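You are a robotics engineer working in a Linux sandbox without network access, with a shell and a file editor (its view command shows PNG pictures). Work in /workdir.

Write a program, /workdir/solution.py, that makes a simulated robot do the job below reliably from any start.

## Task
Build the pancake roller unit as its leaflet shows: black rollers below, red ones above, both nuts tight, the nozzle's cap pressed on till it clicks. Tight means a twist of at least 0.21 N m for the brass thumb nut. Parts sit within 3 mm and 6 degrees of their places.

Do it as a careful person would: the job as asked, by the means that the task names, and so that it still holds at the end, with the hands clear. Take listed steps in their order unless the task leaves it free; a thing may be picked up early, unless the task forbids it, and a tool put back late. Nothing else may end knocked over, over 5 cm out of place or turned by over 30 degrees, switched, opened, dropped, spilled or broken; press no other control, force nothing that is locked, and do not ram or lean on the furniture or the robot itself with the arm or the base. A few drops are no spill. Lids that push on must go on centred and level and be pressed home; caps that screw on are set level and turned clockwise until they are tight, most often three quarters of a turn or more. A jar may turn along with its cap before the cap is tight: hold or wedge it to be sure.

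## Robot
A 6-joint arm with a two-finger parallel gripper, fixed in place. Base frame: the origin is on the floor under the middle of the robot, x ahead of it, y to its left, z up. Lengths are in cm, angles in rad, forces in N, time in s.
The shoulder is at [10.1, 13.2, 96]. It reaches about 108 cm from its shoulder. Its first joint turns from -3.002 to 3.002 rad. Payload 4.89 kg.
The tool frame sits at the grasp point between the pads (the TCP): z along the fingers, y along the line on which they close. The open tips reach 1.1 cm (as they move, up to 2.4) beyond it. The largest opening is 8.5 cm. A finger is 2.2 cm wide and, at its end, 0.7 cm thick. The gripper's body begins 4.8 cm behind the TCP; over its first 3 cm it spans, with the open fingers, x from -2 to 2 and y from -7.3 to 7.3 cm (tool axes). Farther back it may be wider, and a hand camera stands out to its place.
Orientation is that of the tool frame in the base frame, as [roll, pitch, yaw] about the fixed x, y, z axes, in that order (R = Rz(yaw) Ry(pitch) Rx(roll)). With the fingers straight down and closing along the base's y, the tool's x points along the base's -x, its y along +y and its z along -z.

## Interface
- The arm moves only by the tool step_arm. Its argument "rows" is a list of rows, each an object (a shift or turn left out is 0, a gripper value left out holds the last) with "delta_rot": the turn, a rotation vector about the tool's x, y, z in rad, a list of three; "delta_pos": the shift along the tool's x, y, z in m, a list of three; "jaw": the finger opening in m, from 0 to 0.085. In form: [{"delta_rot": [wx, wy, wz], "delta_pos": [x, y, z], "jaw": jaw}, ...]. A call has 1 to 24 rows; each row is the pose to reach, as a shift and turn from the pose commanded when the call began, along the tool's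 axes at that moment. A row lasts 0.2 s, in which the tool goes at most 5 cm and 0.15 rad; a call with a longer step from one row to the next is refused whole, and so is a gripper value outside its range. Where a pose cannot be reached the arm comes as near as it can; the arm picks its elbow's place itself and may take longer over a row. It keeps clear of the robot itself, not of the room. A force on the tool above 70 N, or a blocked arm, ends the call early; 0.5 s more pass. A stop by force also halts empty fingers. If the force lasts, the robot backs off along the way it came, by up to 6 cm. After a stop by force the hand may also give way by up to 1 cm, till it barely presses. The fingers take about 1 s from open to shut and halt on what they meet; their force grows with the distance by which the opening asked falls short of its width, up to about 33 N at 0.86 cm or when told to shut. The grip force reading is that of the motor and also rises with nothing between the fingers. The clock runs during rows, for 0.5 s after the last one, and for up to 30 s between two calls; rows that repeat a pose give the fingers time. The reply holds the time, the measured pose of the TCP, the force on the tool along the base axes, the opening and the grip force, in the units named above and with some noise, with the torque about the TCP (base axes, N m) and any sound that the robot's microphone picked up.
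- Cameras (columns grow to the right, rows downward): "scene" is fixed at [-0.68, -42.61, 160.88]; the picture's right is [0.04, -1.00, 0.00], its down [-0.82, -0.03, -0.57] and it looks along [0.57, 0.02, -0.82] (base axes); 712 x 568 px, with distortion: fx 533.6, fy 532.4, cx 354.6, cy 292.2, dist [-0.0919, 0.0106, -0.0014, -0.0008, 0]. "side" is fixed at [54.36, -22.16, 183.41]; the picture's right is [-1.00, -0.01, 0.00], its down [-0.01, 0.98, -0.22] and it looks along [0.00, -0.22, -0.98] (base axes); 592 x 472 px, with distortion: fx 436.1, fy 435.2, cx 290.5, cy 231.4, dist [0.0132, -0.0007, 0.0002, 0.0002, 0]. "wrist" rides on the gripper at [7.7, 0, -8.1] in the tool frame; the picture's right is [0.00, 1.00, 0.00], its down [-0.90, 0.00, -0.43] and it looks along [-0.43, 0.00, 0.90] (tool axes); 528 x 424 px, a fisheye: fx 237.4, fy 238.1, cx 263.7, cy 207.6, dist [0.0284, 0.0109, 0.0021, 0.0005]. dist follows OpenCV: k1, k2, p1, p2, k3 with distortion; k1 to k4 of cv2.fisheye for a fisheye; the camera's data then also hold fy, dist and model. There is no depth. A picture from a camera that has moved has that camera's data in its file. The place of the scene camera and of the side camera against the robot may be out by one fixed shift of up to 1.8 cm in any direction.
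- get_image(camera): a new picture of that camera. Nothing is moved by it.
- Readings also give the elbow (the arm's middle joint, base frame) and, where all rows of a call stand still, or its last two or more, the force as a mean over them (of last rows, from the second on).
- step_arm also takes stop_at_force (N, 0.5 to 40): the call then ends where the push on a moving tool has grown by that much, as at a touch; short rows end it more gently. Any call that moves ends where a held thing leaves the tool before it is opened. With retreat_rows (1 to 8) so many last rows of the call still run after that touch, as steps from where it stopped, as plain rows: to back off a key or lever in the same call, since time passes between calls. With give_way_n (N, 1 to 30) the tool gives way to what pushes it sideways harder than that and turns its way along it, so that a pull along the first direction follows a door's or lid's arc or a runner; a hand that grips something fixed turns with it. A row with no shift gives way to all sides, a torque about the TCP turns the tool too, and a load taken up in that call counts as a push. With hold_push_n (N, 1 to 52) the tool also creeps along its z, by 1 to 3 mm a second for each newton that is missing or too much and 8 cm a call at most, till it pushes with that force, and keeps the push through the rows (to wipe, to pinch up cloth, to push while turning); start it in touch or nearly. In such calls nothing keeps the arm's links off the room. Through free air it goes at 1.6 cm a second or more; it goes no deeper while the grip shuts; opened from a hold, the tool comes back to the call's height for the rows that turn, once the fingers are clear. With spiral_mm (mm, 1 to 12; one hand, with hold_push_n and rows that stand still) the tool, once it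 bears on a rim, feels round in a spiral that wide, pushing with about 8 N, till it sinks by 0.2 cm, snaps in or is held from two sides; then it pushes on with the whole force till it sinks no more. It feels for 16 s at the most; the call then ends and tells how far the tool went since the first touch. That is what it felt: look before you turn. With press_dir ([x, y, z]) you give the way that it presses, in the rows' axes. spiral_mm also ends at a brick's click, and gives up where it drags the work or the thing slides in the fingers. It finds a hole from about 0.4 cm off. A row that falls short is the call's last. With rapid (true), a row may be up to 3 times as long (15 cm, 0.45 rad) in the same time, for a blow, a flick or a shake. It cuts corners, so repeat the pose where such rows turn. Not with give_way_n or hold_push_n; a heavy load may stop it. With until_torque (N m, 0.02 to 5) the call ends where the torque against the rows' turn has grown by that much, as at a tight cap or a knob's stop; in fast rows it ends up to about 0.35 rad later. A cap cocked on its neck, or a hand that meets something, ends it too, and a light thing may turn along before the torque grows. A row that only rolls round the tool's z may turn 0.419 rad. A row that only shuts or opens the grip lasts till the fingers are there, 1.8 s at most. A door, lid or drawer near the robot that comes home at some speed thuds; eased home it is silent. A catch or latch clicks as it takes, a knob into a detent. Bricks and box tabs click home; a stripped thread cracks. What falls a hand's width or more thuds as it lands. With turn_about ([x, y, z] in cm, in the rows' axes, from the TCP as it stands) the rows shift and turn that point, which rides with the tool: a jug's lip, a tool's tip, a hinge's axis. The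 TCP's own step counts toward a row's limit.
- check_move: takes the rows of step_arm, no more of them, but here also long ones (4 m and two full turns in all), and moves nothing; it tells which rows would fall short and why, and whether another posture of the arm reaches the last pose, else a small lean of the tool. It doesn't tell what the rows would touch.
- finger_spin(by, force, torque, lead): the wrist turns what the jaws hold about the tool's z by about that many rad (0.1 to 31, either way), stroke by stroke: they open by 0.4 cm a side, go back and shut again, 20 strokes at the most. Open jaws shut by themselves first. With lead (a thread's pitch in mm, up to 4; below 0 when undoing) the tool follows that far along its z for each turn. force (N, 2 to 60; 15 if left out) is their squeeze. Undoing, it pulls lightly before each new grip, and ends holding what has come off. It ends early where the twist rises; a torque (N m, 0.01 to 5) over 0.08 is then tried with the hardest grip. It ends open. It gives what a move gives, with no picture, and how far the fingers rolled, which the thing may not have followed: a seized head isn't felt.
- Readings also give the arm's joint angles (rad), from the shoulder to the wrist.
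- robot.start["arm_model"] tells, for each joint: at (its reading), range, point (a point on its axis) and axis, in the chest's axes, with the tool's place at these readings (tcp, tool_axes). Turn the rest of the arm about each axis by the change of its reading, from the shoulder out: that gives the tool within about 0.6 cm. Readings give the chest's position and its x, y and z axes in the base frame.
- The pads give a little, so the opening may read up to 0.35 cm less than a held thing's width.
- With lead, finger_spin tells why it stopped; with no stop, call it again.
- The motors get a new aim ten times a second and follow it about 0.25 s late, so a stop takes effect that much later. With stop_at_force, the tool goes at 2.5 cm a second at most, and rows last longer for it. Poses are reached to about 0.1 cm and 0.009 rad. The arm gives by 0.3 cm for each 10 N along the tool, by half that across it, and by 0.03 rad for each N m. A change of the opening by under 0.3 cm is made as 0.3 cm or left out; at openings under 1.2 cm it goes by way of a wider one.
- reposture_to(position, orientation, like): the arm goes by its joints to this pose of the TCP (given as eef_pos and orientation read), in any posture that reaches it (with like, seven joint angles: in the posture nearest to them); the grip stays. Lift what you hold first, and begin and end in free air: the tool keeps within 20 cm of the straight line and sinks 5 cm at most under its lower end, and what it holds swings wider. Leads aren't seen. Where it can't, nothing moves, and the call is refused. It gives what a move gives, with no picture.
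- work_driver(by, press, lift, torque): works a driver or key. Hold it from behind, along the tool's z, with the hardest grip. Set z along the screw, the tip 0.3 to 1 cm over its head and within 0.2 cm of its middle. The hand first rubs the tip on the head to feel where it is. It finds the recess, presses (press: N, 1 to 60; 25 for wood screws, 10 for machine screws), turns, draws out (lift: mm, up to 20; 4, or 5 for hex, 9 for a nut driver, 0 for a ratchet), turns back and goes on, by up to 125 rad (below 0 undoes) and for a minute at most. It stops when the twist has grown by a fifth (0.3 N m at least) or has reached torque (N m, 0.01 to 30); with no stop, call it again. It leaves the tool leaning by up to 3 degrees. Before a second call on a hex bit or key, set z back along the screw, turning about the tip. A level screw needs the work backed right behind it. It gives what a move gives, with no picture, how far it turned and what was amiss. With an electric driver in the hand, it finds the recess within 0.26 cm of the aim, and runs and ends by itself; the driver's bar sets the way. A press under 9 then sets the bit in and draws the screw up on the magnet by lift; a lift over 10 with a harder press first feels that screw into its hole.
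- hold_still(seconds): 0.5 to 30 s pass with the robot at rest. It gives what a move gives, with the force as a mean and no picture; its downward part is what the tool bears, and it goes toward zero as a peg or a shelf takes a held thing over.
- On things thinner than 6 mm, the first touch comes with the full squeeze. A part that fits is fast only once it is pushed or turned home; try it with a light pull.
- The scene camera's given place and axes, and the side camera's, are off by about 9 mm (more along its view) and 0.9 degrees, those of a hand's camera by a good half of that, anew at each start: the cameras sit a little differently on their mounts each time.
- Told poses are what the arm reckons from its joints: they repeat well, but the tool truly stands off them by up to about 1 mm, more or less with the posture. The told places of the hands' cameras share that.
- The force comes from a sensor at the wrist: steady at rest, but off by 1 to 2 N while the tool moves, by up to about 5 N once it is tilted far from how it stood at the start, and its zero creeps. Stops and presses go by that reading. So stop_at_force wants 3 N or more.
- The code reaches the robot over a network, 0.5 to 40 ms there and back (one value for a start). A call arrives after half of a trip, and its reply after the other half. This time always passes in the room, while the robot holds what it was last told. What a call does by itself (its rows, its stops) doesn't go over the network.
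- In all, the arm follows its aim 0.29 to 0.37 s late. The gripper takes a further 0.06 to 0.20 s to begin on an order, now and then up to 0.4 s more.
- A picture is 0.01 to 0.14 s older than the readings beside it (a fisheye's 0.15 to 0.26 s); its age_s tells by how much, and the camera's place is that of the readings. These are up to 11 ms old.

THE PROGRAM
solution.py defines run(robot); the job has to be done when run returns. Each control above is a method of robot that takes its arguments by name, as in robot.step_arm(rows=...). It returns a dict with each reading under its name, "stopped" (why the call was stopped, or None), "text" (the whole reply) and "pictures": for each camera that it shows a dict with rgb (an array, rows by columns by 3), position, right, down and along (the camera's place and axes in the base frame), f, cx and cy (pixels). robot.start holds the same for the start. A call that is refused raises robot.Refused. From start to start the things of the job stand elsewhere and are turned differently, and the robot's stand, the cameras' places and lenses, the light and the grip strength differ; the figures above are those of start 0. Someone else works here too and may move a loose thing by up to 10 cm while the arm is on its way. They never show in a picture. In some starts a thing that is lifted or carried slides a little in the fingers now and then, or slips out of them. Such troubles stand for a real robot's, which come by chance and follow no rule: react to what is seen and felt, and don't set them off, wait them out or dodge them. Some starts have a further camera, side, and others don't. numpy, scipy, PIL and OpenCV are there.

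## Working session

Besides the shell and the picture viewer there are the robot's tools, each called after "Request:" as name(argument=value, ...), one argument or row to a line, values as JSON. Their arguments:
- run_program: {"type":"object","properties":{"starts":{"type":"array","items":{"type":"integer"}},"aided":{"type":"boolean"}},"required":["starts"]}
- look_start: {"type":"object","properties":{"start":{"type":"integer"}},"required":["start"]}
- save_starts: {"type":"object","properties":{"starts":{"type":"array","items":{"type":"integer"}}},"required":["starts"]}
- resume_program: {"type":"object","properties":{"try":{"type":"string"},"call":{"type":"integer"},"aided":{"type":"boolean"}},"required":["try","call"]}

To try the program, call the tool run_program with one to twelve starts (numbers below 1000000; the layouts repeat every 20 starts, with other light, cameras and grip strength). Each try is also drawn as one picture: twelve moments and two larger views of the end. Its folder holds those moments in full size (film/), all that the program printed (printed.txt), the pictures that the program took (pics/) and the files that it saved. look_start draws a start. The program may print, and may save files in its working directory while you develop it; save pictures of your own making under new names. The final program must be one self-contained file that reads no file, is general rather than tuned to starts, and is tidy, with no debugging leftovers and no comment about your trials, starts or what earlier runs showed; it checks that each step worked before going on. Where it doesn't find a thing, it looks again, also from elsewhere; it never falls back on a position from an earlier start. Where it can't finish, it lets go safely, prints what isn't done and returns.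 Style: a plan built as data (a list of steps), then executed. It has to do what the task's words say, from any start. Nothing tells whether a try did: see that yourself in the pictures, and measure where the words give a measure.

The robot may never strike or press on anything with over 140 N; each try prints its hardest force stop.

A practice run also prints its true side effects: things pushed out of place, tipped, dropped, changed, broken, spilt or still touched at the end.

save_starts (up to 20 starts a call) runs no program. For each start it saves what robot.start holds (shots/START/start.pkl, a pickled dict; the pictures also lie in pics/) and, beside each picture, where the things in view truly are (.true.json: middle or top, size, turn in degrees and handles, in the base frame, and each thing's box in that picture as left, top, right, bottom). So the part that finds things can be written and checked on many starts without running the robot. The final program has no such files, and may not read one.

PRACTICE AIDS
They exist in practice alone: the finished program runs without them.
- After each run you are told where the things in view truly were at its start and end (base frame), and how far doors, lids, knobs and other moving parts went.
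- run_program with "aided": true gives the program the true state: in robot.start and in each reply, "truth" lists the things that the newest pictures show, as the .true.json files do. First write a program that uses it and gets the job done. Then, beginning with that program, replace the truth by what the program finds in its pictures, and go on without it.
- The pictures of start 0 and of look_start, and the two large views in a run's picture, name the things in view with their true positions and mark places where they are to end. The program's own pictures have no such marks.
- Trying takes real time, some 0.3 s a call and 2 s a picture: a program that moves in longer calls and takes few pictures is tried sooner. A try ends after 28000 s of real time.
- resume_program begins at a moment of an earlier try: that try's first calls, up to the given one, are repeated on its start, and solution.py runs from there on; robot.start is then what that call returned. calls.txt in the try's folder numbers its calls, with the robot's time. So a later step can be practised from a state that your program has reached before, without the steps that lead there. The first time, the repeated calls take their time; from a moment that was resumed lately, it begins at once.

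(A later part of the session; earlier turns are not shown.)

```bash
cd /workdir && cat src/f_arm.py src/h_job.py
```

```text
# --------------------------------------------------------------------- arm

SHOULDER = np.array([6.0, 0.0, 96.0])
SIDE_OFFSET, ARM_LENGTH, WRIST_LENGTH, HAND_LENGTH = 13.35, 81.0, 10.0, 24.2
WRIST_RADIUS, ROLL_LIMIT = 6.5, 2.95
ROW_SHIFT, ROW_TURN, CALL_ROWS = 4.0, 0.14, 20


class Trouble(Exception):
    """A step did not work as it should."""


class OutOfReach(Trouble):
    """The arm fell short of a pose."""


class Lost(Trouble):
    """A part is no longer where it was known to be."""

    def __init__(self, how, near):
        super().__init__(how)
        self.near = near


def wrist_frame(position, fingers):
    """The centre of the wrist, the arm's radial direction, and the wrist's axis."""
    centre = position - HAND_LENGTH * fingers - SHOULDER
    bearing = np.arctan2(centre[1], centre[0]) - np.arcsin(SIDE_OFFSET / max(norm(centre[:2]), 20))
    return centre, heading(bearing), unit(np.cross(fingers, heading(bearing + np.pi / 2)))


def wrist_joints(T):
    """The middles of the wrist's three housings."""
    centre, radial, axis = wrist_frame(T[:3, 3], T[:3, 2])
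    first = centre - WRIST_LENGTH * axis
    return SHOULDER + [centre, first, first - SIDE_OFFSET * np.cross(Z, radial)]


def spare_reach(T):
    centre, radial, axis = wrist_frame(T[:3, 3], T[:3, 2])
    centre = centre - WRIST_LENGTH * axis
    return ARM_LENGTH - np.hypot(centre @ radial, centre[2])


def roll_of(T):
    """The angle of the last joint."""
    axis = wrist_frame(T[:3, 3], T[:3, 2])[2]
    return np.arctan2(np.cross(T[:3, 0], axis) @ T[:3, 2], -axis @ T[:3, 0])


def reachable(T, spare=0.0):
    return spare_reach(T) >= spare and abs(roll_of(T)) <= ROLL_LIMIT


def drawn_in(T):
    """The pose T, moved towards the shoulder if the arm is too short for it."""
    for _ in range(4):
        T = shifted(T, min(spare_reach(T), 0) * unit((T[:3, 3] - SHOULDER) * [1, 1, 0]))
    return T


def straight(a, b, step=ROW_SHIFT):
    """Poses from a to b along a line."""
    change = inv(a) @ b
    shift, turn = change[:3, 3], rotvec_of(change)
    count = int(max(norm(shift) / step, norm(turn) / ROW_TURN)) + 1
    return [a @ pose(shift * k / count, rotvec=turn * k / count) for k in range(1, count + 1)]


def joined(poses, step=ROW_SHIFT):
    return [T for a, b in zip(poses, poses[1:]) for T in straight(a, b, step)]


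def nearest(poses, T):
    return min(poses, key=lambda other: norm((other - T)[:3, 3]))


def upward(T, height):
    """Poses from T up by height, drawn in where the arm is too short."""
    return [T] + [drawn_in(shifted(T, h * Z)) for h in np.linspace(0, height, int(height / 2.5) + 2)[1:]]


def sweep(a, b):
    """Poses from a to b that turn the way which keeps the last joint off its stop."""
    short, paths = wrap(yaw_of(b) - yaw_of(a)), []
    for turn in (short, short - np.copysign(2 * np.pi, short)):
        lean = rotvec_of(inv(a) @ pose(yaw=-turn) @ b)
        count = int(max(norm((b - a)[:3, 3]) / 3.3, (abs(turn) + norm(lean)) / 0.13)) + 1
        path = []
        for t in np.linspace(0, 1, count + 1):
            T = pose(yaw=t * turn) @ a @ pose(rotvec=t * lean)
            T[:3, 3] = (a + t * (b - a))[:3, 3]
            path.append(drawn_in(T))
        paths.append(path)
    return min(paths, key=lambda path: np.abs(np.diff([roll_of(T) for T in path])).max() > np.pi)


def fan(centre, depths, widths):
    """Rows of points before and behind centre as seen from the shoulder, in a zigzag."""
    offset = centre - SHOULDER
    distances, bearing = np.maximum(norm(offset[:2]) + np.array(depths), 38), np.arctan2(offset[1], offset[0])
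    return np.array([SHOULDER + distance * heading(bearing + width / distance)
                     for row, distance in enumerate(distances) for width in widths[::(-1) ** row]])


class Arm:
    """Moves the hand to poses in the base frame and keeps its last readings."""

    def __init__(self, robot):
        self.robot, self.sounds = robot, []
        self.read(robot.start)
        self.aim = self.pose

    def read(self, reply):
        self.reply = reply
        self.pose = pose(reply["eef_pos"], rotvec=Rotation.from_euler("xyz", reply["orientation"]).as_rotvec())
        self.opening = reply["grip_width"]
        self.sounds += [reply["heard"]] if reply.get("heard") else []
        return reply

    def follow(self, path, jaw=None, rest=0, **options):
        """Runs through the poses; False if the arm was stopped on the way."""
        path = path + path[-1:] * rest
        while path:
            count = len(path) if len(path) <= CALL_ROWS + rest and len(path) <= 22 else CALL_ROWS
            chunk, path = path[:count], path[count:]
            changes = [inv(self.aim) @ T for T in chunk]
            rows = [{"delta_pos": (T[:3, 3] / 100).tolist(), "delta_rot": rotvec_of(T).tolist()}
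                    for T in changes]
            if jaw is not None:
                rows[0]["jaw"] = float(jaw) / 100
            reply = self.read(self.robot.step_arm(rows=rows, **options))
            if reply["stopped"] or "out of reach" in reply["text"]:
                on_line = "row's line" in (reply["stopped"] or "")
                self.aim = nearest(straight(self.aim, chunk[-1], 0.01), self.pose) if on_line else self.pose
                return False
            self.aim = chunk[-1]
        return True



# --------------------------------------------------------------------- job

BENCH_GUESS = 74.0
CRUISE, HOVER, GAP, LEEWAY = 17.5, 4.0, 0.6, 0.3
REACH_ROUND_FRAME = 58
NUT_TWIST, NUT_PITCH = 0.3, 1.0
SEARCH_ORDER = (RED, BLACK, SPACER, WIPER, CAP, NUT, BRIDGE, PAN, KEEPER, STAND, NOZZLE)


class Job:
    """The skills that build the unit."""

    def __init__(self, robot):
        self.robot, self.arm, self.bench = robot, Arm(robot), Bench(BENCH_GUESS)
        self.mount = np.eye(4)
        self.held, self.hold = None, None
        self.last_seen = None  # where to look for a part that has gone astray

    # ---- moving

    def follow(self, path, jaw=None, rest=0, **options):
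        """Runs through the poses and checks that what was held still is."""
        arrived = self.arm.follow(path, jaw, rest, **options)
        if self.held and jaw is None and self.arm.opening < self.hold.opening - 0.25:
            self.held = None
            raise Lost("it slipped out of the fingers", (self.arm.pose @ inv(self.hold.tool))[:3, 3])
        return arrived

    def move(self, path, jaw=None, rest=0):
        if not self.follow(joined([self.arm.aim] + path), jaw, rest):
            why = self.arm.reply["stopped"]
            raise Trouble(f"the arm was {why}") if why else OutOfReach("a pose was out of reach")

    def load(self, hand):
        """The shapes that move with the hand, and their poses."""
        shapes = [(hand_shape(round(self.arm.opening, 1)), hand)]
        return shapes + ([(self.held.shape, hand @ inv(self.hold.tool))] if self.held else [])

    def rise(self, hand):
        """Poses from hand up to where it and its load pass over the unit."""
        bottom = min(lowest(shape, T) for shape, T in self.load(hand))
        return upward(hand, max(0.0, self.bench.height + CRUISE - bottom))

    def travel(self, target, jaw=None):
        """Up, across and down to the target, round the leaflet if need be."""
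        up, down = self.rise(self.arm.aim), self.rise(target)
        tall = [body for body in self.bench.fixed if body.kind is LEAFLET]
        routes = [sweep(up[-1], down[-1])]
        for back in (5, 10, 20):
            a, b = (shifted(T, back * unit((SHOULDER - T[:3, 3]) * [1, 1, 0])) for T in (up[-1], down[-1]))
            routes.append(sweep(a, b))
        across = max(routes, key=lambda route: min(
            [1.5] + [clearance(shape, T, tall) for hand in route for shape, T in self.load(hand)]))
        if jaw is not None and len(up) > 2:
            self.move(up[1:])
            up = up[-1:]
        self.move(up[1:] + across + down[::-1], jaw, rest=1)

    def lift(self, height):
        self.move(upward(self.arm.aim, max(height, 0.0))[1:], rest=1)

    def lower(self, target, force, step=0.4):
        """Comes straight down to the target unless something is in the way; the height that is left."""
        path = upward(target, max(0.0, self.arm.aim[2, 3] - target[2, 3]))[::-1]
        if norm((path[0] - self.arm.aim)[:3, 3]) > 0.3:
            self.move(path[:1], rest=1)
        self.follow(joined([self.arm.aim] + path, step), rest=1, stop_at_force=force)
        return self.arm.pose[2, 3] - target[2, 3]

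    def set_jaw(self, opening):
        self.follow([self.arm.aim], np.clip(opening, 0, 8.5), rest=5)

    # ---- looking

    def look(self):
        view = View(self.robot.get_image(camera="wrist")["pictures"]["wrist"], self.mount)
        view.blockers = [(hand_shape(round(self.arm.opening, 1), False), self.arm.pose, 0.1)]
        view.blockers += [(shape, T, 0.2) for shape, T in self.load(self.arm.pose)[1:]]
        return view

    def scan(self, points, height=25):
        """Views from above the points of the bench, or from as near to that as is free."""
        views = []
        for point in points:
            outward = unit((point - SHOULDER) * [1, 1, 0])
            place = np.r_[(point + 7 * outward)[:2], self.bench.height + height]
            hand = drawn_in(hand_pose(place, np.arctan2(-outward[1], -outward[0]), -0.17))
            while clearance(hand_shape(8.5), hand, self.bench.fixed) < 2.5:
                hand = shifted(hand, -2 * outward)
            with suppress(OutOfReach):
                self.travel(hand, None if self.held or self.arm.opening > 8 else 8.5)
                views.append(self.look())
        return views

    def sight_frame(self):
        """Roughly where the scene camera shows the frame's walls; else where that camera looks."""
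        view = View(self.robot.start["pictures"]["scene"])
        ahead = view.eye + view.pose[:3, 2] * (self.bench.height + 6 - view.eye[2]) / view.pose[2, 2]
        points = ahead + square(50, 0.5)
        walls = view.likeness(((-0.3, -0.08), (-0.1, 0.05), (-9, 0.4)))
        share = cv2.GaussianBlur(view.sample(view.project(points), walls) * view.shows(points), (0, 0), 10)
        share *= norm((points - SHOULDER)[..., :2]) < 92
        return points[np.unravel_index(share.argmax(), share.shape)] if share.max() > 0.1 else ahead

    def find_frame(self, views, centre, half):
        """Finds the frame and, along with it, a first estimate of the camera's mount."""
        start = self.mount.copy()
        for body in islice(candidates(FRAME, views, np.r_[centre[:2], self.bench.height], half, []), 3):
            if fit(body, views, spreads=WIDE, mount=self.mount) > 0.45:
                self.bench.frame = body
                return True
            self.mount[:] = start
        return False

    def fit_mount(self, views):
        return fit(self.bench.frame, views, spreads=WIDE, mount=self.mount)

    def calibrate(self, views):
        """Fits the camera's mount and the frame to views from all sides, and feels for its height."""
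        frame = self.bench.frame
        hands = [hand_pose(self.bench.middle + (CRUISE + 1.5) * Z - 3 * heading(yaw), yaw)
                 for yaw in yaw_of(frame.pose) + 0.3 + np.arange(4) * np.pi / 2]
        for hand in sorted(hands, key=roll_of):
            roll = roll_of(hand)
            self.travel(hand @ pose(yaw=np.clip(roll, -2.8, 2.8) - roll))
            views.append(self.look())
        self.fit_mount(views)
        turned = Body(FRAME.shape, frame.pose @ pose(yaw=np.pi))
        if fit(turned, views) > fit(frame, views):
            frame.pose = turned.pose
        self.feel_height()
        if self.fit_mount(views) < 0.5:
            raise Trouble("the frame could not be measured")

    def feel_height(self):
        """Touches the top of a wall with the shut fingertips."""
        spots = [self.bench.frame.pose @ hand_pose((-7.2, y * WALL_Y, WALL_TOP + tip_reach(0)), yaw)
                 for y in SIDES for yaw in (0, np.pi)]
        spot = min(spots, key=lambda T: abs(roll_of(T)) + 9 * (not reachable(shifted(T, 3 * Z))))
        self.travel(shifted(spot, 2.5 * Z), 0)
        left = self.lower(shifted(spot, -2 * Z), 3, 0.12)
        if not 0.2 < left < 4:
            raise Trouble("the frame's wall was not felt where it was seen")
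        self.bench.height += left - 2
        for body in self.bench.bodies:
            body.pose = shifted(body.pose, (left - 2) * Z)

    def survey(self):
        """Finds the frame, the leaflet and the parts."""
        bench, centre = self.bench, self.sight_frame()
        views = self.scan(fan(centre, (-28,), (-42, -21, 0, 20, 40)))
        if not self.find_frame(views, centre, 30):
            views += self.scan(fan(centre, (-15,), (60, 30, 10, -10, -30, -50)))
            if not self.find_frame(views, centre, 60):
                raise Trouble("the frame was not found")
        views += self.scan(fan(bench.middle, (-9,), (40, 20, 0, -20, -40)))
        self.fit_mount(views)
        bench.fixed = find([LEAFLET], 1, views, bench.middle, REACH_ROUND_FRAME, [bench.frame])
        views += self.scan(fan(bench.middle, (10,), (-44, -24, 0, 18, 36)))
        self.calibrate(views)
        bench.fixed = find([LEAFLET], 1, views, bench.middle, REACH_ROUND_FRAME, [bench.frame])
        for kind in SEARCH_ORDER:
            self.take_stock([kind], views, bench.middle, REACH_ROUND_FRAME)
        bench.fixed += [Body(cradle_shape(), body.pose) for body in bench.loose if body.kind.rest]
        bench.mark_worktop()

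    def take_stock(self, kinds, views, centre, half, slack=ON_BENCH, lifts=(0,)):
        """Adds the things of one sort, in any of these stances, that were missing and that the views show."""
        bench, sort = self.bench, kinds[0].upright
        wanted = max(1, sum(step.kind is sort for step in PLAN))
        missing = wanted - sum(body.kind is not None and body.kind.upright is sort for body in bench.bodies)
        if missing <= 0:
            return []
        others = [body for body in bench.bodies if body.kind or not sort.rest]
        found = find(kinds, missing, views, np.r_[centre[:2], bench.height], half, others, slack, lifts)
        (bench.loose if sort in GRIPS else bench.fixed).extend(found)
        return found

    def find_strays(self, kind, views, centre, half):
        """Takes stock of parts that may have fallen over, on the bench and failing that on other things."""
        return (self.take_stock(stances(kind), views, centre, half, ASKEW if kind.rest else ON_BENCH)
                + self.take_stock(stances(kind), views, centre, half, ASKEW, (0.7, 1.5, 2.6)))

    def search_near(self, step, point):
        """Takes stock anew of the step's parts round a point; whether more were found than were known."""
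        bench, kind, known = self.bench, step.kind, self.bench.parts(step.kind)
        views = self.scan(fan(point, (-7, 5), (-7, 7)), CRUISE + 3)
        bench.loose = [body for body in bench.loose if body not in known or norm(body.pose[:2, 3] - point[:2]) > 14]
        seated = Body(kind.shape, shifted(bench.seat(step), step.proud * Z), kind)
        if norm(point[:2] - seated.pose[:2, 3]) < 3 and measure(seated, views, (SEATED, COCKED), bench.bodies) > 0.45:
            bench.loose.append(seated)
        self.find_strays(kind, views, point, 18 + kind.radius)
        return len(bench.parts(kind)) > len(known)

    def locate(self, step):
        """Looks for a part that is missing, first where it was last seen and then all over the bench."""
        bench, point, self.last_seen = self.bench, self.last_seen, None
        if bench.parts(step.kind) if point is None else self.search_near(step, point):
            return
        points = fan(bench.middle, (-28, -10, 8, 24), (-48, -28, -9, 9, 28, 48))
        views = self.scan(points[bench.worktop.distance(points * [1, 1, 0] + bench.height * Z) < 10])
        for body in self.find_strays(step.kind, views, bench.middle, REACH_ROUND_FRAME):
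            self.search_near(step, body.pose[:3, 3])
        if not bench.parts(step.kind):
            raise Trouble("it was not found")

    def track_frame(self, view):
        """Corrects the frame's place by a view; False if it is not about where it was."""
        frame = Body(FRAME.shape, self.bench.frame.pose)
        if measure(frame, [view], [(0.3, 0.3, 0.02, 1e-4, 1e-4, 0.02)], self.bench.others(self.bench.frame)) < 0.4:
            return False
        self.bench.place_frame(frame.pose)
        return True

    def find_frame_again(self):
        bench = self.bench
        views = self.scan(fan(bench.middle, (-14, 0), (-12, 12)))
        for body in islice(candidates(FRAME, views, bench.middle, 28, []), 5):
            if (inv(body.pose) @ bench.frame.pose)[0, 0] < 0:
                body.pose = body.pose @ pose(yaw=np.pi)
            if fit(body, views, spreads=WIDE, others=[bench.carried(part, body.pose) for part in bench.built]) > 0.45:
                bench.place_frame(body.pose)
                return

    # ---- taking

    def plan_hold(self, step):
        """The nearest part for the step that the hand can get at, and how."""
        self.locate(step)
        parts = self.bench.parts(step.kind)
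        for purpose, part in product((step, None), list(filter(self.bench.in_unit, parts)) or parts):
            if hold := self.bench.choose_hold(part, purpose):
                return part, hold
        raise Trouble("the hand cannot get at it")

    def take(self, step):
        """Picks up a part of the step's kind, and looks at it before and after unless the unit hides it."""
        part, hold = self.plan_hold(step)
        hover = max(HOVER, part.shape.hull[:, 2].max() - hold.grip.tips + 1.5)
        self.travel(upward(hold.hand, hover)[-1], hold.opening)
        self.bench.loose.remove(part)
        before, in_sight = part.pose, not self.bench.in_unit(part)
        if in_sight and measure(part, [self.look()], [ON_BENCH], self.bench.bodies) < 0.4:
            raise Lost("it was not where it had been seen", before[:3, 3])
        change = part.pose @ inv(before) if part.kind.period else pose((part.pose - before)[:3, 3])
        hand = change @ hold.hand
        if self.lower(hand, 6) > 0.3:
            raise Lost("the fingers met something on the way down", before[:3, 3])
        self.set_jaw(hold.grip.width - hold.grip.squeeze)
        miss = inv(hand) @ self.arm.pose
        tool = hold.tool @ pose(miss[:3, 3] * [1, 0, 1], rotvec=rotvec_of(miss) * Y)
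        self.held, self.hold = part, replace(hold, tool=tool, opening=self.arm.opening)
        if abs(self.arm.opening + 0.03 - hold.grip.width) > 0.22 or in_sight and self.sight_held()[1] < 0.3:
            self.held = None
            self.set_jaw(hold.opening)
            raise Lost("the fingers did not close on it as planned", before[:3, 3])

    def sight_held(self):
        """Measures how the held part lies in the fingers, where it may slide; the view and its support."""
        view, part, hand = self.look(), self.held, self.arm.pose
        unhindered = copy(view)
        unhindered.blockers = view.blockers[:1]
        part.pose = hand @ inv(self.hold.tool)
        pads = hand @ pose((tip_reach(self.arm.opening) - 0.5) * Z)
        support = measure(part, [unhindered], (IN_GRIP, SLID), pivot=pads)
        if support >= 0.3:
            self.hold.tool = inv(part.pose) @ hand
        return view, support

    def let_go(self):
        """Opens the fingers a little; the part that they held."""
        part, grip, self.held = self.held, self.hold.grip, None
        part.pose = self.arm.pose @ inv(self.hold.tool)
        self.bench.loose.append(part)
        self.set_jaw(grip.width + grip.release)
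        return part

    def set_down(self, step=None):
        """Puts the held part on the bench, and rights it on the way if it had fallen over."""
        part, hold = self.held, self.hold
        righting = part.kind.righted and hold.gets_on
        if righting:
            hold.tool, hold.gets_on = inv(part.kind.fall) @ hold.tool, False
            part.kind, part.shape = part.kind.righted, part.kind.righted.shape
        spot = self.bench.resting_place(part, hold, step)
        self.travel(upward(spot @ hold.tool, 5.5)[-1])
        self.sight_held()
        self.lower(shifted(spot @ hold.tool, 1.0 * Z), 4)
        self.lower(shifted(spot @ hold.tool, -0.5 * Z), 3, 0.1)
        self.let_go()
        part.pose = spot
        self.set_jaw(hold.grip.width + hold.grip.play)
        if righting and (part.kind not in GRIPS or not part.kind.upright.period):
            self.bench.loose.remove(part)
            self.last_seen = spot[:3, 3]

    def fetch(self, step):
        """Ends with a part for the step in a grip that suits its seat."""
        for _ in range(6):
            if self.held:
                self.set_down(step)
            self.take(step)
            if self.hold.gets_on and self.held.kind is step.kind:
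                return
        raise Trouble("no grip suits its seat")

    # ---- fitting

    def feel_in(self, force):
        """Feels round for the way in, and pushes the part down as far as it goes."""
        down = -self.arm.aim[2, :3]
        self.follow([self.arm.aim], rest=1, hold_push_n=force, spiral_mm=4, press_dir=down.tolist())
        self.arm.aim = self.arm.pose

    def insert(self, step):
        """Brings the held part over its seat, aims by sight, and lowers it by touch."""
        bench, hold = self.bench, self.hold
        conditions = hold.grip.width + hold.grip.release, step.rise, bench.bodies, LEEWAY
        seat = shifted(bench.seat(step), step.short * Z)
        turn = inv(seat) @ bench.easiest(step.kind, seat, hold.tool, *conditions)[1]

        def hand(height):
            return shifted(bench.seat(step) @ turn @ hold.tool, (step.short + height) * Z)

        self.travel(upward(hand(step.rise), 2.5)[-1])
        self.lower(hand(step.rise), step.force)
        for attempt in range(4):
            view, support = self.sight_held()
            if not self.track_frame(view):
                self.find_frame_again()
                raise Trouble("the frame was not where it had been seen")
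            if support < 0.3 or bench.effort(hand(0), *conditions) == np.inf:
                raise Trouble("it has slid too far in the fingers")
            self.move([hand(step.rise)])
            left = self.lower(hand(-0.1), step.force, 0.3) - 0.1
            if left > step.near + step.proud and not step.short and (attempt or step.kind.radius < 3):
                self.feel_in(10)
                left = self.arm.pose[2, 3] - hand(0)[2, 3]
            if left < step.near + step.proud:
                return
            self.lift(step.rise - left)
        raise Trouble("it does not go in")

    def inspect(self, step, part, proud=0.0):
        """Lifts the hand off a part that was left in the unit, and measures it; whether it is seen there."""
        self.lift(min(step.rise, 4) + 2.5)
        view = self.look()
        self.track_frame(view)
        part.pose = self.bench.seat_for(step, part, proud)
        return measure(part, [view], (SEATED, COCKED), self.bench.others(part)) >= 0.4

    def put_in(self, step, play):
        """Seats a part for the step, unless one has fallen into the seat; one that sits badly stays loose."""
        bench = self.bench
        self.locate(step)
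        part = next((part for part in bench.parts(step.kind) if bench.sits_well(step, part, step.proud, play)), None)
        if not part:
            self.fetch(step)
            self.arm.sounds.clear()
            self.insert(step)
            part = self.let_go()
            if not self.inspect(step, part, step.proud):
                bench.loose.remove(part)
                raise Lost("it is not seen in its seat", bench.seat(step)[:3, 3])
            if not bench.sits_well(step, part, step.proud, play):
                raise Trouble("it sits badly")
        bench.loose.remove(part)
        bench.built.append(part)
        return part

    # ---- finishing

    def upright_over(self, point, opening, yaws=np.arange(24) * np.pi / 12):
        """Brings the hand, fingers down, to 2.5 cm over where its tips are at the point."""
        bench = self.bench
        hands = [hand_pose(point + tip_reach(opening) * Z, yaw) for yaw in yaws]
        hand = min(hands, key=lambda T: bench.effort(T, opening, 2.5, bench.fixed + [bench.frame])
                   + norm(rotvec_of(inv(T) @ self.arm.aim)) / 20)
        self.lift(max(point[2] + 5, bench.height + CRUISE) - self.arm.aim[2, 3])
        self.move(sweep(self.arm.aim, shifted(hand, max(2.5, self.arm.aim[2, 3] - hand[2, 3]) * Z)), opening)
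        self.move([shifted(hand, 2.5 * Z)], rest=1)
        return hand

    def centre(self, step, wiper):
        """Pushes the wiper along its slots, by the end that sticks out, if it is off the middle."""
        frame = self.bench.frame.pose
        offset = (inv(frame) @ wiper.pose)[1, 3]
        if abs(offset) > 0.15:
            outward = np.sign(offset) * frame[:3, 1]
            point = apply(frame, (WIPER_X, 0, WALL_TOP - 1.0)) + (WIPER_END + FINGER_HALF + 1.2) * outward
            hand = self.upright_over(point, 0, yaw_of(frame) + np.array(SIDES) * np.pi / 2)
            self.lower(hand, 5)
            self.follow(straight(hand, shifted(hand, -1.2 * outward), 0.1), rest=2, stop_at_force=6)
            self.move([hand])
            self.lift(3)
            self.move([shifted(self.arm.aim, -(WIPER_END + FINGER_HALF + 1.2) * outward)], 4)

    def tighten(self, step, nut):
        """Spins a nut down its stud until the twist is reached."""
        grip = GRIPS[NUT][0]
        hand = self.upright_over(nut.pose[:3, 3] + grip.tips * Z, grip.width + 1.2)
        self.track_frame(self.look())
        hand[:2, 3] = self.bench.seat(step)[:2, 3]
        self.move([shifted(hand, 2 * Z)])
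        for _ in range(8):
            self.lower(hand, 6)
            reply = self.arm.read(self.robot.finger_spin(by=31, force=15, torque=NUT_TWIST, lead=NUT_PITCH))
            self.arm.aim = self.arm.pose
            if "rose to the torque" in (reply["stopped"] or ""):
                return
            hand = hand_pose(np.r_[hand[:2, 3], self.arm.pose[2, 3]], yaw_of(self.arm.pose))
        raise Trouble("the nut does not come tight")

    def snap_on(self, step, cap):
        """Presses the cap with the shut fingertips, harder and harder, until it clicks."""
        hand = self.upright_over(self.bench.seat(step)[:3, 3] + (CAP_TOP + step.proud) * Z, 0)
        self.lower(shifted(hand, -0.6 * Z), 4, 0.15)
        for _ in range(25):
            if "snap" in self.arm.sounds:
                self.lift(0.5)
                self.set_jaw(GRIPS[CAP][0].width + 1)
                return
            if self.arm.reply["force"][2] > 55:
                break
            self.move([shifted(self.arm.aim, -0.2 * Z)], rest=2)
        raise Trouble("the cap does not click")

    def build(self, step):
        """Does one step of the plan, and starts it over after a mishap."""
        for attempt in range(8):
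            try:
                part = self.put_in(step, step.play + 0.02 * attempt)
                break
            except Trouble as trouble:
                print(f"{step.kind.name}: {trouble}")
                self.last_seen = trouble.near if isinstance(trouble, Lost) else self.last_seen
        else:
            raise Trouble("it could not be put in")
        if step.finish:
            step.finish(self, step, part)
            if not (self.inspect(step, part) and self.bench.sits_well(step, part, 0.0, 0.35)):
                print(f"{step.kind.name}: the picture does not show it home")

    def stand_clear(self):
        """Puts down what is still held, and lifts the hand off the work."""
        if self.held:
            with suppress(Lost):
                self.set_down()
        self.move(self.rise(self.arm.aim)[1:])
        self.lift(5)
```

```bash
cd /workdir && cat src/g_grip.py src/i_plan.py src/e_fit.py
```

```text
# ------------------------------------------------------------------- grips

SLANTS = (0, 0.15, -0.15, 0.3, -0.3, 0.45, -0.45, 0.6, -0.6)
SKEWS = (0, 0.35, -0.35, 0.7, -0.7)


@dataclass(eq=False)
class Grip:
    """How a kind of part is taken."""
    width: float
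    tips: float  # height of the fingertips' lowest corner in the part
    offsets: tuple = (0.0,)  # where along the part it may be taken
    play: float = 1.4  # how much wider the fingers come down
    release: float = 0.8  # how much wider they leave it
    squeeze: float = 0.9
    yaw: float = 0.0  # of the tool's x in the part
    pitches: tuple = SLANTS

    def tool(self, offset, pitch):
        """The tool's pose in the part."""
        tips = offset * heading(self.yaw) + (self.tips + abs(np.sin(pitch))) * Z
        return hand_pose(tips, self.yaw, pitch) @ pose(-tip_reach(self.width) * Z)


def fallen_grips(width, tips=0.25, offset=0.0, squeeze=0.9):
    """Grips that lean towards a fallen part's top, and plain ones to move it first."""
    return [Grip(width, tips, (offset,), squeeze=squeeze, pitches=(0.96, 1.1, 0.6, 0)),
            Grip(width, tips, (-offset / 2,), squeeze=squeeze, pitches=(-0.6, -0.47), yaw=np.pi)]


GRIPS = {
    PAN: [Grip(0.6, 0.6, (1.3,), play=2.0)],
    BLACK: [Grip(3.6, -0.7, (0, 1, -1, 2, -2), play=1.2)],
    RED: [Grip(3.6, -0.7, (0, 1, -1, 2, -2), play=1.2)],
    SPACER: [Grip(1.7, 1.75), Grip(2.2, 1.5, yaw=np.pi / 2)],
    WIPER: [Grip(1.2, 1.95, (0, 1.5, -1.5, 3, -3), release=0.4)],
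    KEEPER: [Grip(1.8, 0.2, (0, 1.5, -1.5, 4, -4, 7, -7))],
    BRIDGE: [Grip(3.4, 0.2, (0, 2, -2, 4, -4))],
    NUT: [Grip(2.8, 0.5)],
    NOZZLE: [Grip(2.94, 2.3, play=1.0)],
    CAP: [Grip(2.34, 0.5, squeeze=0.4)],
    SPACER_ON_EDGE: fallen_grips(1.7),
    SPACER_ON_FACE: fallen_grips(2.2),
    WIPER_ON_END: fallen_grips(1.2, tips=6.0),
    WIPER_ON_SIDE: fallen_grips(2.7, tips=0.15, offset=0.3),
    KEEPER_ON_EDGE: [Grip(1.0, 1.15, (0, 3, -3), play=1.0, release=0.3, yaw=np.pi / 2, pitches=(0,))],
    BRIDGE_ON_EDGE: [Grip(1.0, 2.2, (0, 3, -3), play=1.0, release=0.3, yaw=np.pi / 2, pitches=(0,))],
    NUT_ON_SIDE: fallen_grips(2.8),
    NUT_LEANING: fallen_grips(2.8),
    NUT_UPSIDE_DOWN: fallen_grips(2.8, tips=0.15, offset=0.5),
    NOZZLE_ON_SIDE: fallen_grips(2.94),
    NOZZLE_LEANING: fallen_grips(2.94, tips=0.4),
    CAP_ON_SIDE: fallen_grips(2.34, squeeze=0.4),
    CAP_UPSIDE_DOWN: fallen_grips(2.34, offset=0.4, squeeze=0.4),
}


@dataclass(eq=False)
class Hold:
    """A way to take one part: the hand's pose and opening, and its pose in the part once shut."""
    grip: Grip
    hand: np.ndarray
    opening: float
    tool: np.ndarray
    gets_on: bool  # whether it serves to seat the part, or to stand it up if it has fallen


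def stances(kind):
    return [stance for stance in GRIPS if stance.upright is kind]


def twins(kind, T):
    """The poses in which a part looks as it does at T."""
    count = round(2 * np.pi / kind.period) if kind.period else 24
    return [T @ pose(yaw=2 * np.pi * k / count) for k in range(count)]


def lowest(shape, T):
    return apply(T, shape.hull)[:, 2].min()


# ------------------------------------------------------------------- bench

class Bench:
    """What is known of the bench and the things on it, and how the hand gets at them."""

    def __init__(self, height):
        self.height = height
        self.frame, self.worktop = None, None
        self.fixed, self.loose, self.built = [], [], []

    @property
    def bodies(self):
        return ([self.frame] if self.frame else []) + self.fixed + self.loose + self.built

    @property
    def middle(self):
        return self.frame.pose[:3, 3]

    def others(self, part):
        return [body for body in self.bodies if body is not part]

    def parts(self, kind):
        """The loose parts of a kind, upright or fallen, nearest first."""
        return sorted((body for body in self.loose if body.kind.upright is kind),
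                      key=lambda body: norm(body.pose[:2, 3] - SHOULDER[:2]))

    def seat(self, step):
        return self.frame.pose @ step.seat

    def seat_for(self, step, part, proud):
        """The pose at the height proud over the step's seat that is turned most like the part."""
        seats = twins(step.kind, shifted(self.seat(step), proud * Z))
        return min(seats, key=lambda T: norm(rotvec_of(inv(T) @ part.pose)))

    def sits_well(self, step, part, proud, play):
        seat = self.seat_for(step, part, proud)
        heights = (apply(part.pose, part.shape.hull) - apply(seat, part.shape.hull))[:, 2]
        return part.kind is step.kind and np.abs(heights).max() < 0.5 and norm((part.pose - seat)[:2, 3]) < play

    def in_unit(self, part):
        return all(np.abs((inv(self.frame.pose) @ part.pose)[:2, 3]) < (WALL_END, WALL_Y + 1))

    def carried(self, body, T):
        """A copy of a body of the unit, as it lies when the frame is at T."""
        return replace(body, pose=T @ inv(self.frame.pose) @ body.pose)

    def place_frame(self, T):
        for body in self.built:
            body.pose = self.carried(body, T).pose
        self.frame.pose = T

    def mark_worktop(self):
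        """The stretch of bench that the things stand on."""
        feet = np.vstack([apply(body.pose, body.shape.hull) for body in self.loose + [self.frame]])
        outline = cv2.convexHull(np.float32(feet[:, :2]))[:, 0]
        self.worktop = Shape().prism(outline, (X, Y, Z), self.height - 20, self.height + 20, False)

    def effort(self, hand, opening, rise, others, leeway=0.0):
        """How awkward it is to bring the hand straight down by rise to a pose; leeway relaxes the margins."""
        shape, joints = hand_shape(round(opening, 1)), wrist_joints(hand)
        if not all(reachable(T, 0.3 - leeway) for T in (hand, shifted(hand, rise * Z))):
            return np.inf
        room = min(other.shape.distance(apply(inv(other.pose), joints)).min() for other in others)
        if min(room, joints[:, 2].min() - self.height) < WRIST_RADIUS - 3 * leeway:
            return np.inf
        gap = min(clearance(shape, T, others) for T in upward(hand, 7.4))
        if min(gap, lowest(shape, hand) - self.height) < 0.05 - leeway:
            return np.inf
        return 2 * max(0, 0.8 - gap) + 0.03 * roll_of(hand) ** 2

    def easiest(self, kind, T, tool, *conditions):
        """The least effort among the twins of T, and that twin."""
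        return min(((self.effort(twin @ tool, *conditions), twin) for twin in twins(kind, T)),
                   key=lambda option: option[0])

    def sequel(self, part, grip, tool, step):
        """The effort of seating a part that is held so, or of standing a fallen one up."""
        opening = grip.width + grip.release
        if part.kind.righted:
            return 0 if lowest(hand_shape(round(opening, 1)), inv(part.kind.fall) @ tool) > 0.15 else np.inf
        seat = shifted(self.seat(step), step.short * Z)
        return self.easiest(part.kind, seat, tool, opening, step.rise, self.others(part))[0]

    def choose_hold(self, part, step=None):
        """The easiest way to take a part, and one that gets it on if the step is given.

        Without a step the fingers may also come down askew and turn a bar as they shut.
        """
        others = self.others(part)
        skews = SKEWS if step is None and part.kind in (KEEPER, BRIDGE, WIPER) else (0,)
        options = [(2 * abs(pitch) + 0.25 * abs(offset) + 5 * abs(skew) + 3 * (play < grip.play),
                    grip, offset, pitch, skew, play)
                   for grip in GRIPS[part.kind] for play in (grip.play, grip.release)
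                   for offset, pitch, skew in product(grip.offsets, grip.pitches, skews)]
        least, best = np.inf, None
        for cost, grip, offset, pitch, skew, play in sorted(options, key=lambda option: option[0]):
            if cost >= least:
                break
            tool = grip.tool(offset, pitch)
            turn = pose(offset * X, skew) @ pose(-offset * X)
            opening = (grip.width + 2.2 * abs(np.sin(skew))) / np.cos(skew) + play
            pick, twin = self.easiest(part.kind, part.pose, turn @ tool, opening, 2.5, others)
            cost += pick + (np.inf if skew and clearance(part.shape, twin @ turn, others) < 0.5 else 0)
            if cost < least and step:
                cost += self.sequel(part, grip, tool, step)
            if cost < least:
                least, best = cost, Hold(grip, twin @ turn @ tool, opening, tool, step is not None)
        return best

    def free_spots(self, part):
        """Places where the part can be put down, handiest first; a roller goes back in the rack."""
        if part.kind.rest:
            yield from (body.pose for body in self.fixed if body.kind is None
                        and clearance(part.shape, body.pose, self.loose) > 0)
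            return
        points = (self.middle + square(42, 2.0)).reshape(-1, 3)
        room = np.min([body.shape.distance(apply(inv(body.pose), points + 0.5 * Z)) for body in self.bodies], 0)
        room = np.minimum(room, 3 - self.worktop.distance(points))
        merit = np.minimum(room, 9) - 0.15 * abs(norm((points - SHOULDER)[:, :2]) - 65)
        for i, yaw in product(np.argsort(-merit)[:80], np.arange(4 if part.kind.period else 1) * np.pi / 4):
            T = pose(points[i], yaw)
            if self.worktop.distance(apply(T, part.shape.hull)).max() < 0 and clearance(part.shape, T, self.bodies) > 1:
                yield T

    def resting_place(self, part, hold, step):
        """Where to put a held part down: if possible, where a grip that gets it on can be taken."""
        opening, possible = hold.grip.width + hold.grip.play, []
        step = step if part.kind in GRIPS else None
        for spot in self.free_spots(part):
            cost, twin = self.easiest(part.kind, shifted(spot, 0.3 * Z), hold.tool, opening, 2.5, self.bodies)
            twin = shifted(twin, -0.3 * Z)
            if cost < 1.5 and (not step or self.choose_hold(Body(part.shape, twin, part.kind), step)):
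                return twin
            possible.append((cost, twin))
        cost, twin = min(possible, key=lambda option: option[0], default=(np.inf, None))
        if cost == np.inf:
            raise Trouble("there is no free place to put it down")
        return twin


# -------------------------------------------------------------------- plan

@dataclass(eq=False)
class Step:
    kind: Kind
    seat: np.ndarray  # the part's place in the frame
    entry: float  # the height in the frame at which its origin first meets the unit
    finish: object = None  # what is done once it is there
    short: float = 0.0  # how far above its seat the hand has to leave it
    proud: float = 0.0  # how far above its seat it may stop before it is finished
    near: float = 0.25  # how much sooner it may come to a stop and still be let go
    play: float = 0.4  # how far off the middle of its seat it may be seen
    force: float = 6.0  # the push at which the part counts as stopped

    @property
    def rise(self):
        """How far above its seat the part is aimed."""
        return self.entry - self.seat[2, 3] - self.short + GAP


ACROSS = np.pi / 2
PLAN = [
    Step(PAN, pose((0, 0, FLOOR), ACROSS), STUD_TOP, near=0.7, play=0.16),
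    *[Step(BLACK, pose((x * ROLLER_X, 0, 5.05), ACROSS), WALL_TOP + 0.5) for x in SIDES],
    *[Step(SPACER, pose((x * ROLLER_X, y * WALL_Y, 5.55)), WALL_TOP) for x in SIDES for y in SIDES],
    *[Step(RED, pose((x * ROLLER_X, 0, 9.25), ACROSS), WALL_TOP + 0.5) for x in SIDES],
    Step(WIPER, pose((WIPER_X, 0, 7.05), ACROSS), WALL_TOP, Job.centre, short=1.9, play=0.8),
    *[Step(KEEPER, pose((0, y * WALL_Y, WALL_TOP)), STUD_TOP) for y in SIDES],
    Step(BRIDGE, pose((0, 0, 10.85), ACROSS), STUD_TOP),
    *[Step(NUT, pose((0, y * WALL_Y, 11.85)), STUD_TOP, Job.tighten, proud=0.7) for y in SIDES],
    Step(NOZZLE, pose((0, 0, 9.75)), 11.85),
    Step(CAP, pose((0, 0, 13.15)), 14.55, Job.snap_on, proud=0.3),
]


def run(robot):
    job, done = Job(robot), 0
    try:
        job.survey()
        for step in PLAN:
            job.build(step)
            done += 1
    except (Trouble, robot.Refused) as trouble:
        print(f"Stopped: {trouble}. Not done:", ", ".join(step.kind.name for step in PLAN[done:]))
    try:
        job.stand_clear()
    except (Trouble, robot.Refused) as trouble:
        print(f"The hand is not clear: {trouble}")


@dataclass(eq=False)
class Body:
    shape: Shape
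    pose: np.ndarray
    kind: Kind = None
    merit: float = 0.0


NEAR, WIDE = (3, 2, 1.5, 1, 1), (8, 6, 4, 3, 2, 1.5, 1, 1)  # pixels within which edges are sought, round by round
ON_BENCH, ASKEW = (2, 2, 1e-3, 1e-4, 1e-4, 0.3), (2, 2, 0.7, 0.05, 0.15, 0.3)
IN_GRIP, SLID = (0.1, 0.03, 0.01, 0.004, 0.003, 0.006), (0.4, 0.03, 0.3, 0.004, 0.1, 0.006)
SEATED, COCKED = (0.2, 0.2, 0.01, 0.003, 0.003, 0.02), (0.3, 0.3, 0.3, 0.02, 0.05, 0.03)


def fit(body, views, slack=ON_BENCH, spreads=NEAR, others=(), mount=None, pivot=None):
    """Moves the body, and the views' mount if it is given, till the edges match.

    slack tells how far the body may shift and turn along the axes of the pivot,
    by default its own. The result is the share of its visible edges that the
    pictures then show.
    """
    pivot = body.pose if pivot is None else pivot
    in_pivot = inv(pivot) @ body.pose
    stiffness = np.r_[slack, [0.6] * 3 + [0.015] * 3 if mount is not None else [1e-6] * 6] ** -2.0
    moved, support = np.zeros(12), 0.0
    hiding = [(other.shape, other.pose, 0.03) for other in others]
    for spread in spreads:
        found = [Edges(view, body.shape, body.pose, max(2, 2 * spread), hiding) for view in views]
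        found = [edges for edges in found if edges.count]
        if sum(edges.count for edges in found) < 12:
            return 0.0
        gain = np.vstack([np.hstack([edges.by_body(pivot), edges.by_mount()]) for edges in found])
        offsets, weights = map(np.concatenate, zip(*[edges.peaks(spread) for edges in found]))
        step = np.zeros(12)
        for width in (1, 0.7, 0.5, 0.5, 0.5):
            w = weights / (1 + ((offsets - gain @ step) / (width * spread)) ** 2) ** 2 / spread ** 2
            step = np.linalg.solve(gain.T @ (w[:, None] * gain) + np.diag(stiffness),
                                   gain.T @ (w * offsets) - stiffness * moved)
        moved += step
        pivot = nudge(pivot, step[:6])
        body.pose = pivot @ in_pivot
        if mount is not None:
            mount[:] = nudge(mount, step[6:])
        support = np.mean(weights * (np.abs(offsets - gain @ step) < 0.8))
    return support


def measure(body, views, slacks, others=(), pivot=None):
    """Fits the body with ever more slack and reach, where that matches the pictures clearly better."""
    start, best = body.pose, -1.0
    for slack, spreads in product(slacks, (NEAR, WIDE)):
        trial = Body(body.shape, start)
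        support = fit(trial, views, slack, spreads, others, pivot=pivot)
        if support > best + 0.07:
            best, body.pose = support, trial.pose
    return best


# --------------------------------------------------------------- searching

CELL = 0.25


def square(half, step):
    """The points of a level grid round the origin."""
    line = np.arange(-round(half / step), round(half / step) + 1) * step
    return np.dstack([*np.meshgrid(line, line), np.zeros((len(line),) * 2)])


def chart(views, centre, half, colour, others):
    """Level maps of edge direction, of the colour, and of bare bench, over all views."""
    coarse = centre + square(half, 1.0)
    size = (len(coarse) - 1) * round(1 / CELL) + 1
    index = np.float32(np.dstack(np.meshgrid(*[np.arange(size) * CELL] * 2)))
    total = np.zeros((size, size, 5), np.float32)
    for view in views:
        seen = view.sees(coarse.reshape(-1, 3), [(o.shape, o.pose, -0.03) for o in others])
        sight = view.eye - coarse
        weight = seen.reshape(coarse.shape[:2]) * unit(sight)[..., 2] ** 3 * (30 / norm(sight)) ** 2
        pixels, weight = (cv2.remap(np.float32(m), index, None, cv2.INTER_LINEAR)
                          for m in (view.project(coarse), weight))
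        level = view.sample(pixels, cv2.GaussianBlur(np.sqrt(view.rgb + 20), (0, 0), 0.7))
        gx, gy = (cv2.Sobel(level, -1, *order, scale=1 / 8) for order in ((1, 0), (0, 1)))
        xx, yy, xy = ((a * b).mean(-1) for a, b in ((gx, gx), (gy, gy), (gx, gy)))
        soft = xx + yy + 0.2 ** 2
        bare = view.sample(pixels, view.likeness((*GREY, ANY)))
        like = view.sample(pixels, view.likeness(colour)) if colour else 2 * (xx + yy) / (soft + 0.3 ** 2)
        total += weight[..., None] * np.dstack([(yy - xx) / soft, -2 * xy / soft, like, bare, np.ones_like(soft)])
    return total[..., :4] / (total[..., 4:] + 0.03)


def stencil(kind, yaw):
    """What the maps of a chart should hold round a thing turned by yaw."""
    turn = pose(yaw=yaw)
    points, tangents, _ = kind.shape.samples(1000 * Z)
    depth, slope = (0.8, 0.6) if kind.can_roll else (0.06, 0.1)
    flat = (np.abs(points[:, 2] - kind.level) < depth) & (np.abs(tangents[:, 2]) < slope)
    points, tangents = apply(turn, points[flat]), apply(turn, tangents[flat])
    cells = square(norm(points[:, :2]).max() + 1.5, CELL)
    layers = np.zeros(cells.shape[:2] + (4,), np.float32)
    column, row = np.round(points[:, :2] / CELL + len(cells) // 2).astype(int).T
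    angle = 2 * np.arctan2(tangents[:, 1], tangents[:, 0])
    np.add.at(layers[..., :2], (row, column), np.c_[np.cos(angle), np.sin(angle)] / len(points))
    local = apply(inv(turn), cells.reshape(-1, 3)) + (kind.level - 0.05) * Z
    gap = kind.shape.distance(local).reshape(cells.shape[:2])
    inside, ring = gap <= 0, (gap > 0.6) & (gap < 1.4)
    layers[..., 2] = inside / inside.sum() - 0.5 * ring / ring.sum()
    layers[..., 3] = ring / ring.sum()
    return layers


def is_free(body, others):
    return clearance(body.shape, body.pose, others) > -0.27


def candidates(kind, views, centre, half, others):
    """Poses of a kind of thing on the bench, whose height centre gives, likeliest first."""
    half = round(half)
    centre = centre + kind.rest * Z
    maps = chart(views, centre + kind.level * Z, half, kind.colour, others)
    yaws = np.linspace(0, kind.period, int(kind.period * np.clip(kind.radius, 3, 12) / 0.6) + 1, endpoint=False)
    best, best_yaw = np.full(maps.shape[:2], -1.0), np.zeros(maps.shape[:2])
    for yaw in yaws:
        layers = stencil(kind, yaw)
        along, across, colour, bare = (
            cv2.filter2D(maps[..., k], -1, layers[..., k], borderType=cv2.BORDER_CONSTANT) for k in range(4))
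        score = along + across + colour - 2 * np.clip(0.5 - bare, 0, 1)
        best_yaw[score > best] = yaw
        best = np.maximum(best, score)
    rows, columns = np.nonzero(best == cv2.dilate(best, np.ones((5, 5))))
    for i in np.argsort(-best[rows, columns])[:300]:
        r, c = rows[i], columns[i]
        T = pose(centre + [c * CELL - half, r * CELL - half, 0], best_yaw[r, c])
        body = Body(kind.shape, T, kind, best[r, c])
        if is_free(body, others):
            yield body


def find(kinds, count, views, centre, half, others, slack=ON_BENCH, lifts=(0,)):
    """Up to count things of these kinds that the views show within half of centre, and at these heights."""
    tried = []
    for kind, lift in product(kinds, lifts):
        for body in islice(candidates(kind, views, centre + lift * Z, half, others), count + (2 if lift else 6)):
            turns = np.arange(12) * np.pi / 6 if kind.can_roll else (0,)
            tried += [replace(body, pose=body.pose @ pose(yaw=turn)) for turn in turns]
    for body in tried:
        support = measure(body, views, [slack], others)
        body.merit = body.merit + 2 * support if support > 0.35 else 0
    found = []
    for body in sorted(tried, key=lambda body: -body.merit):
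        if body.merit > body.kind.least and len(found) < count and is_free(body, others + found):
            found.append(body)
    return found
```

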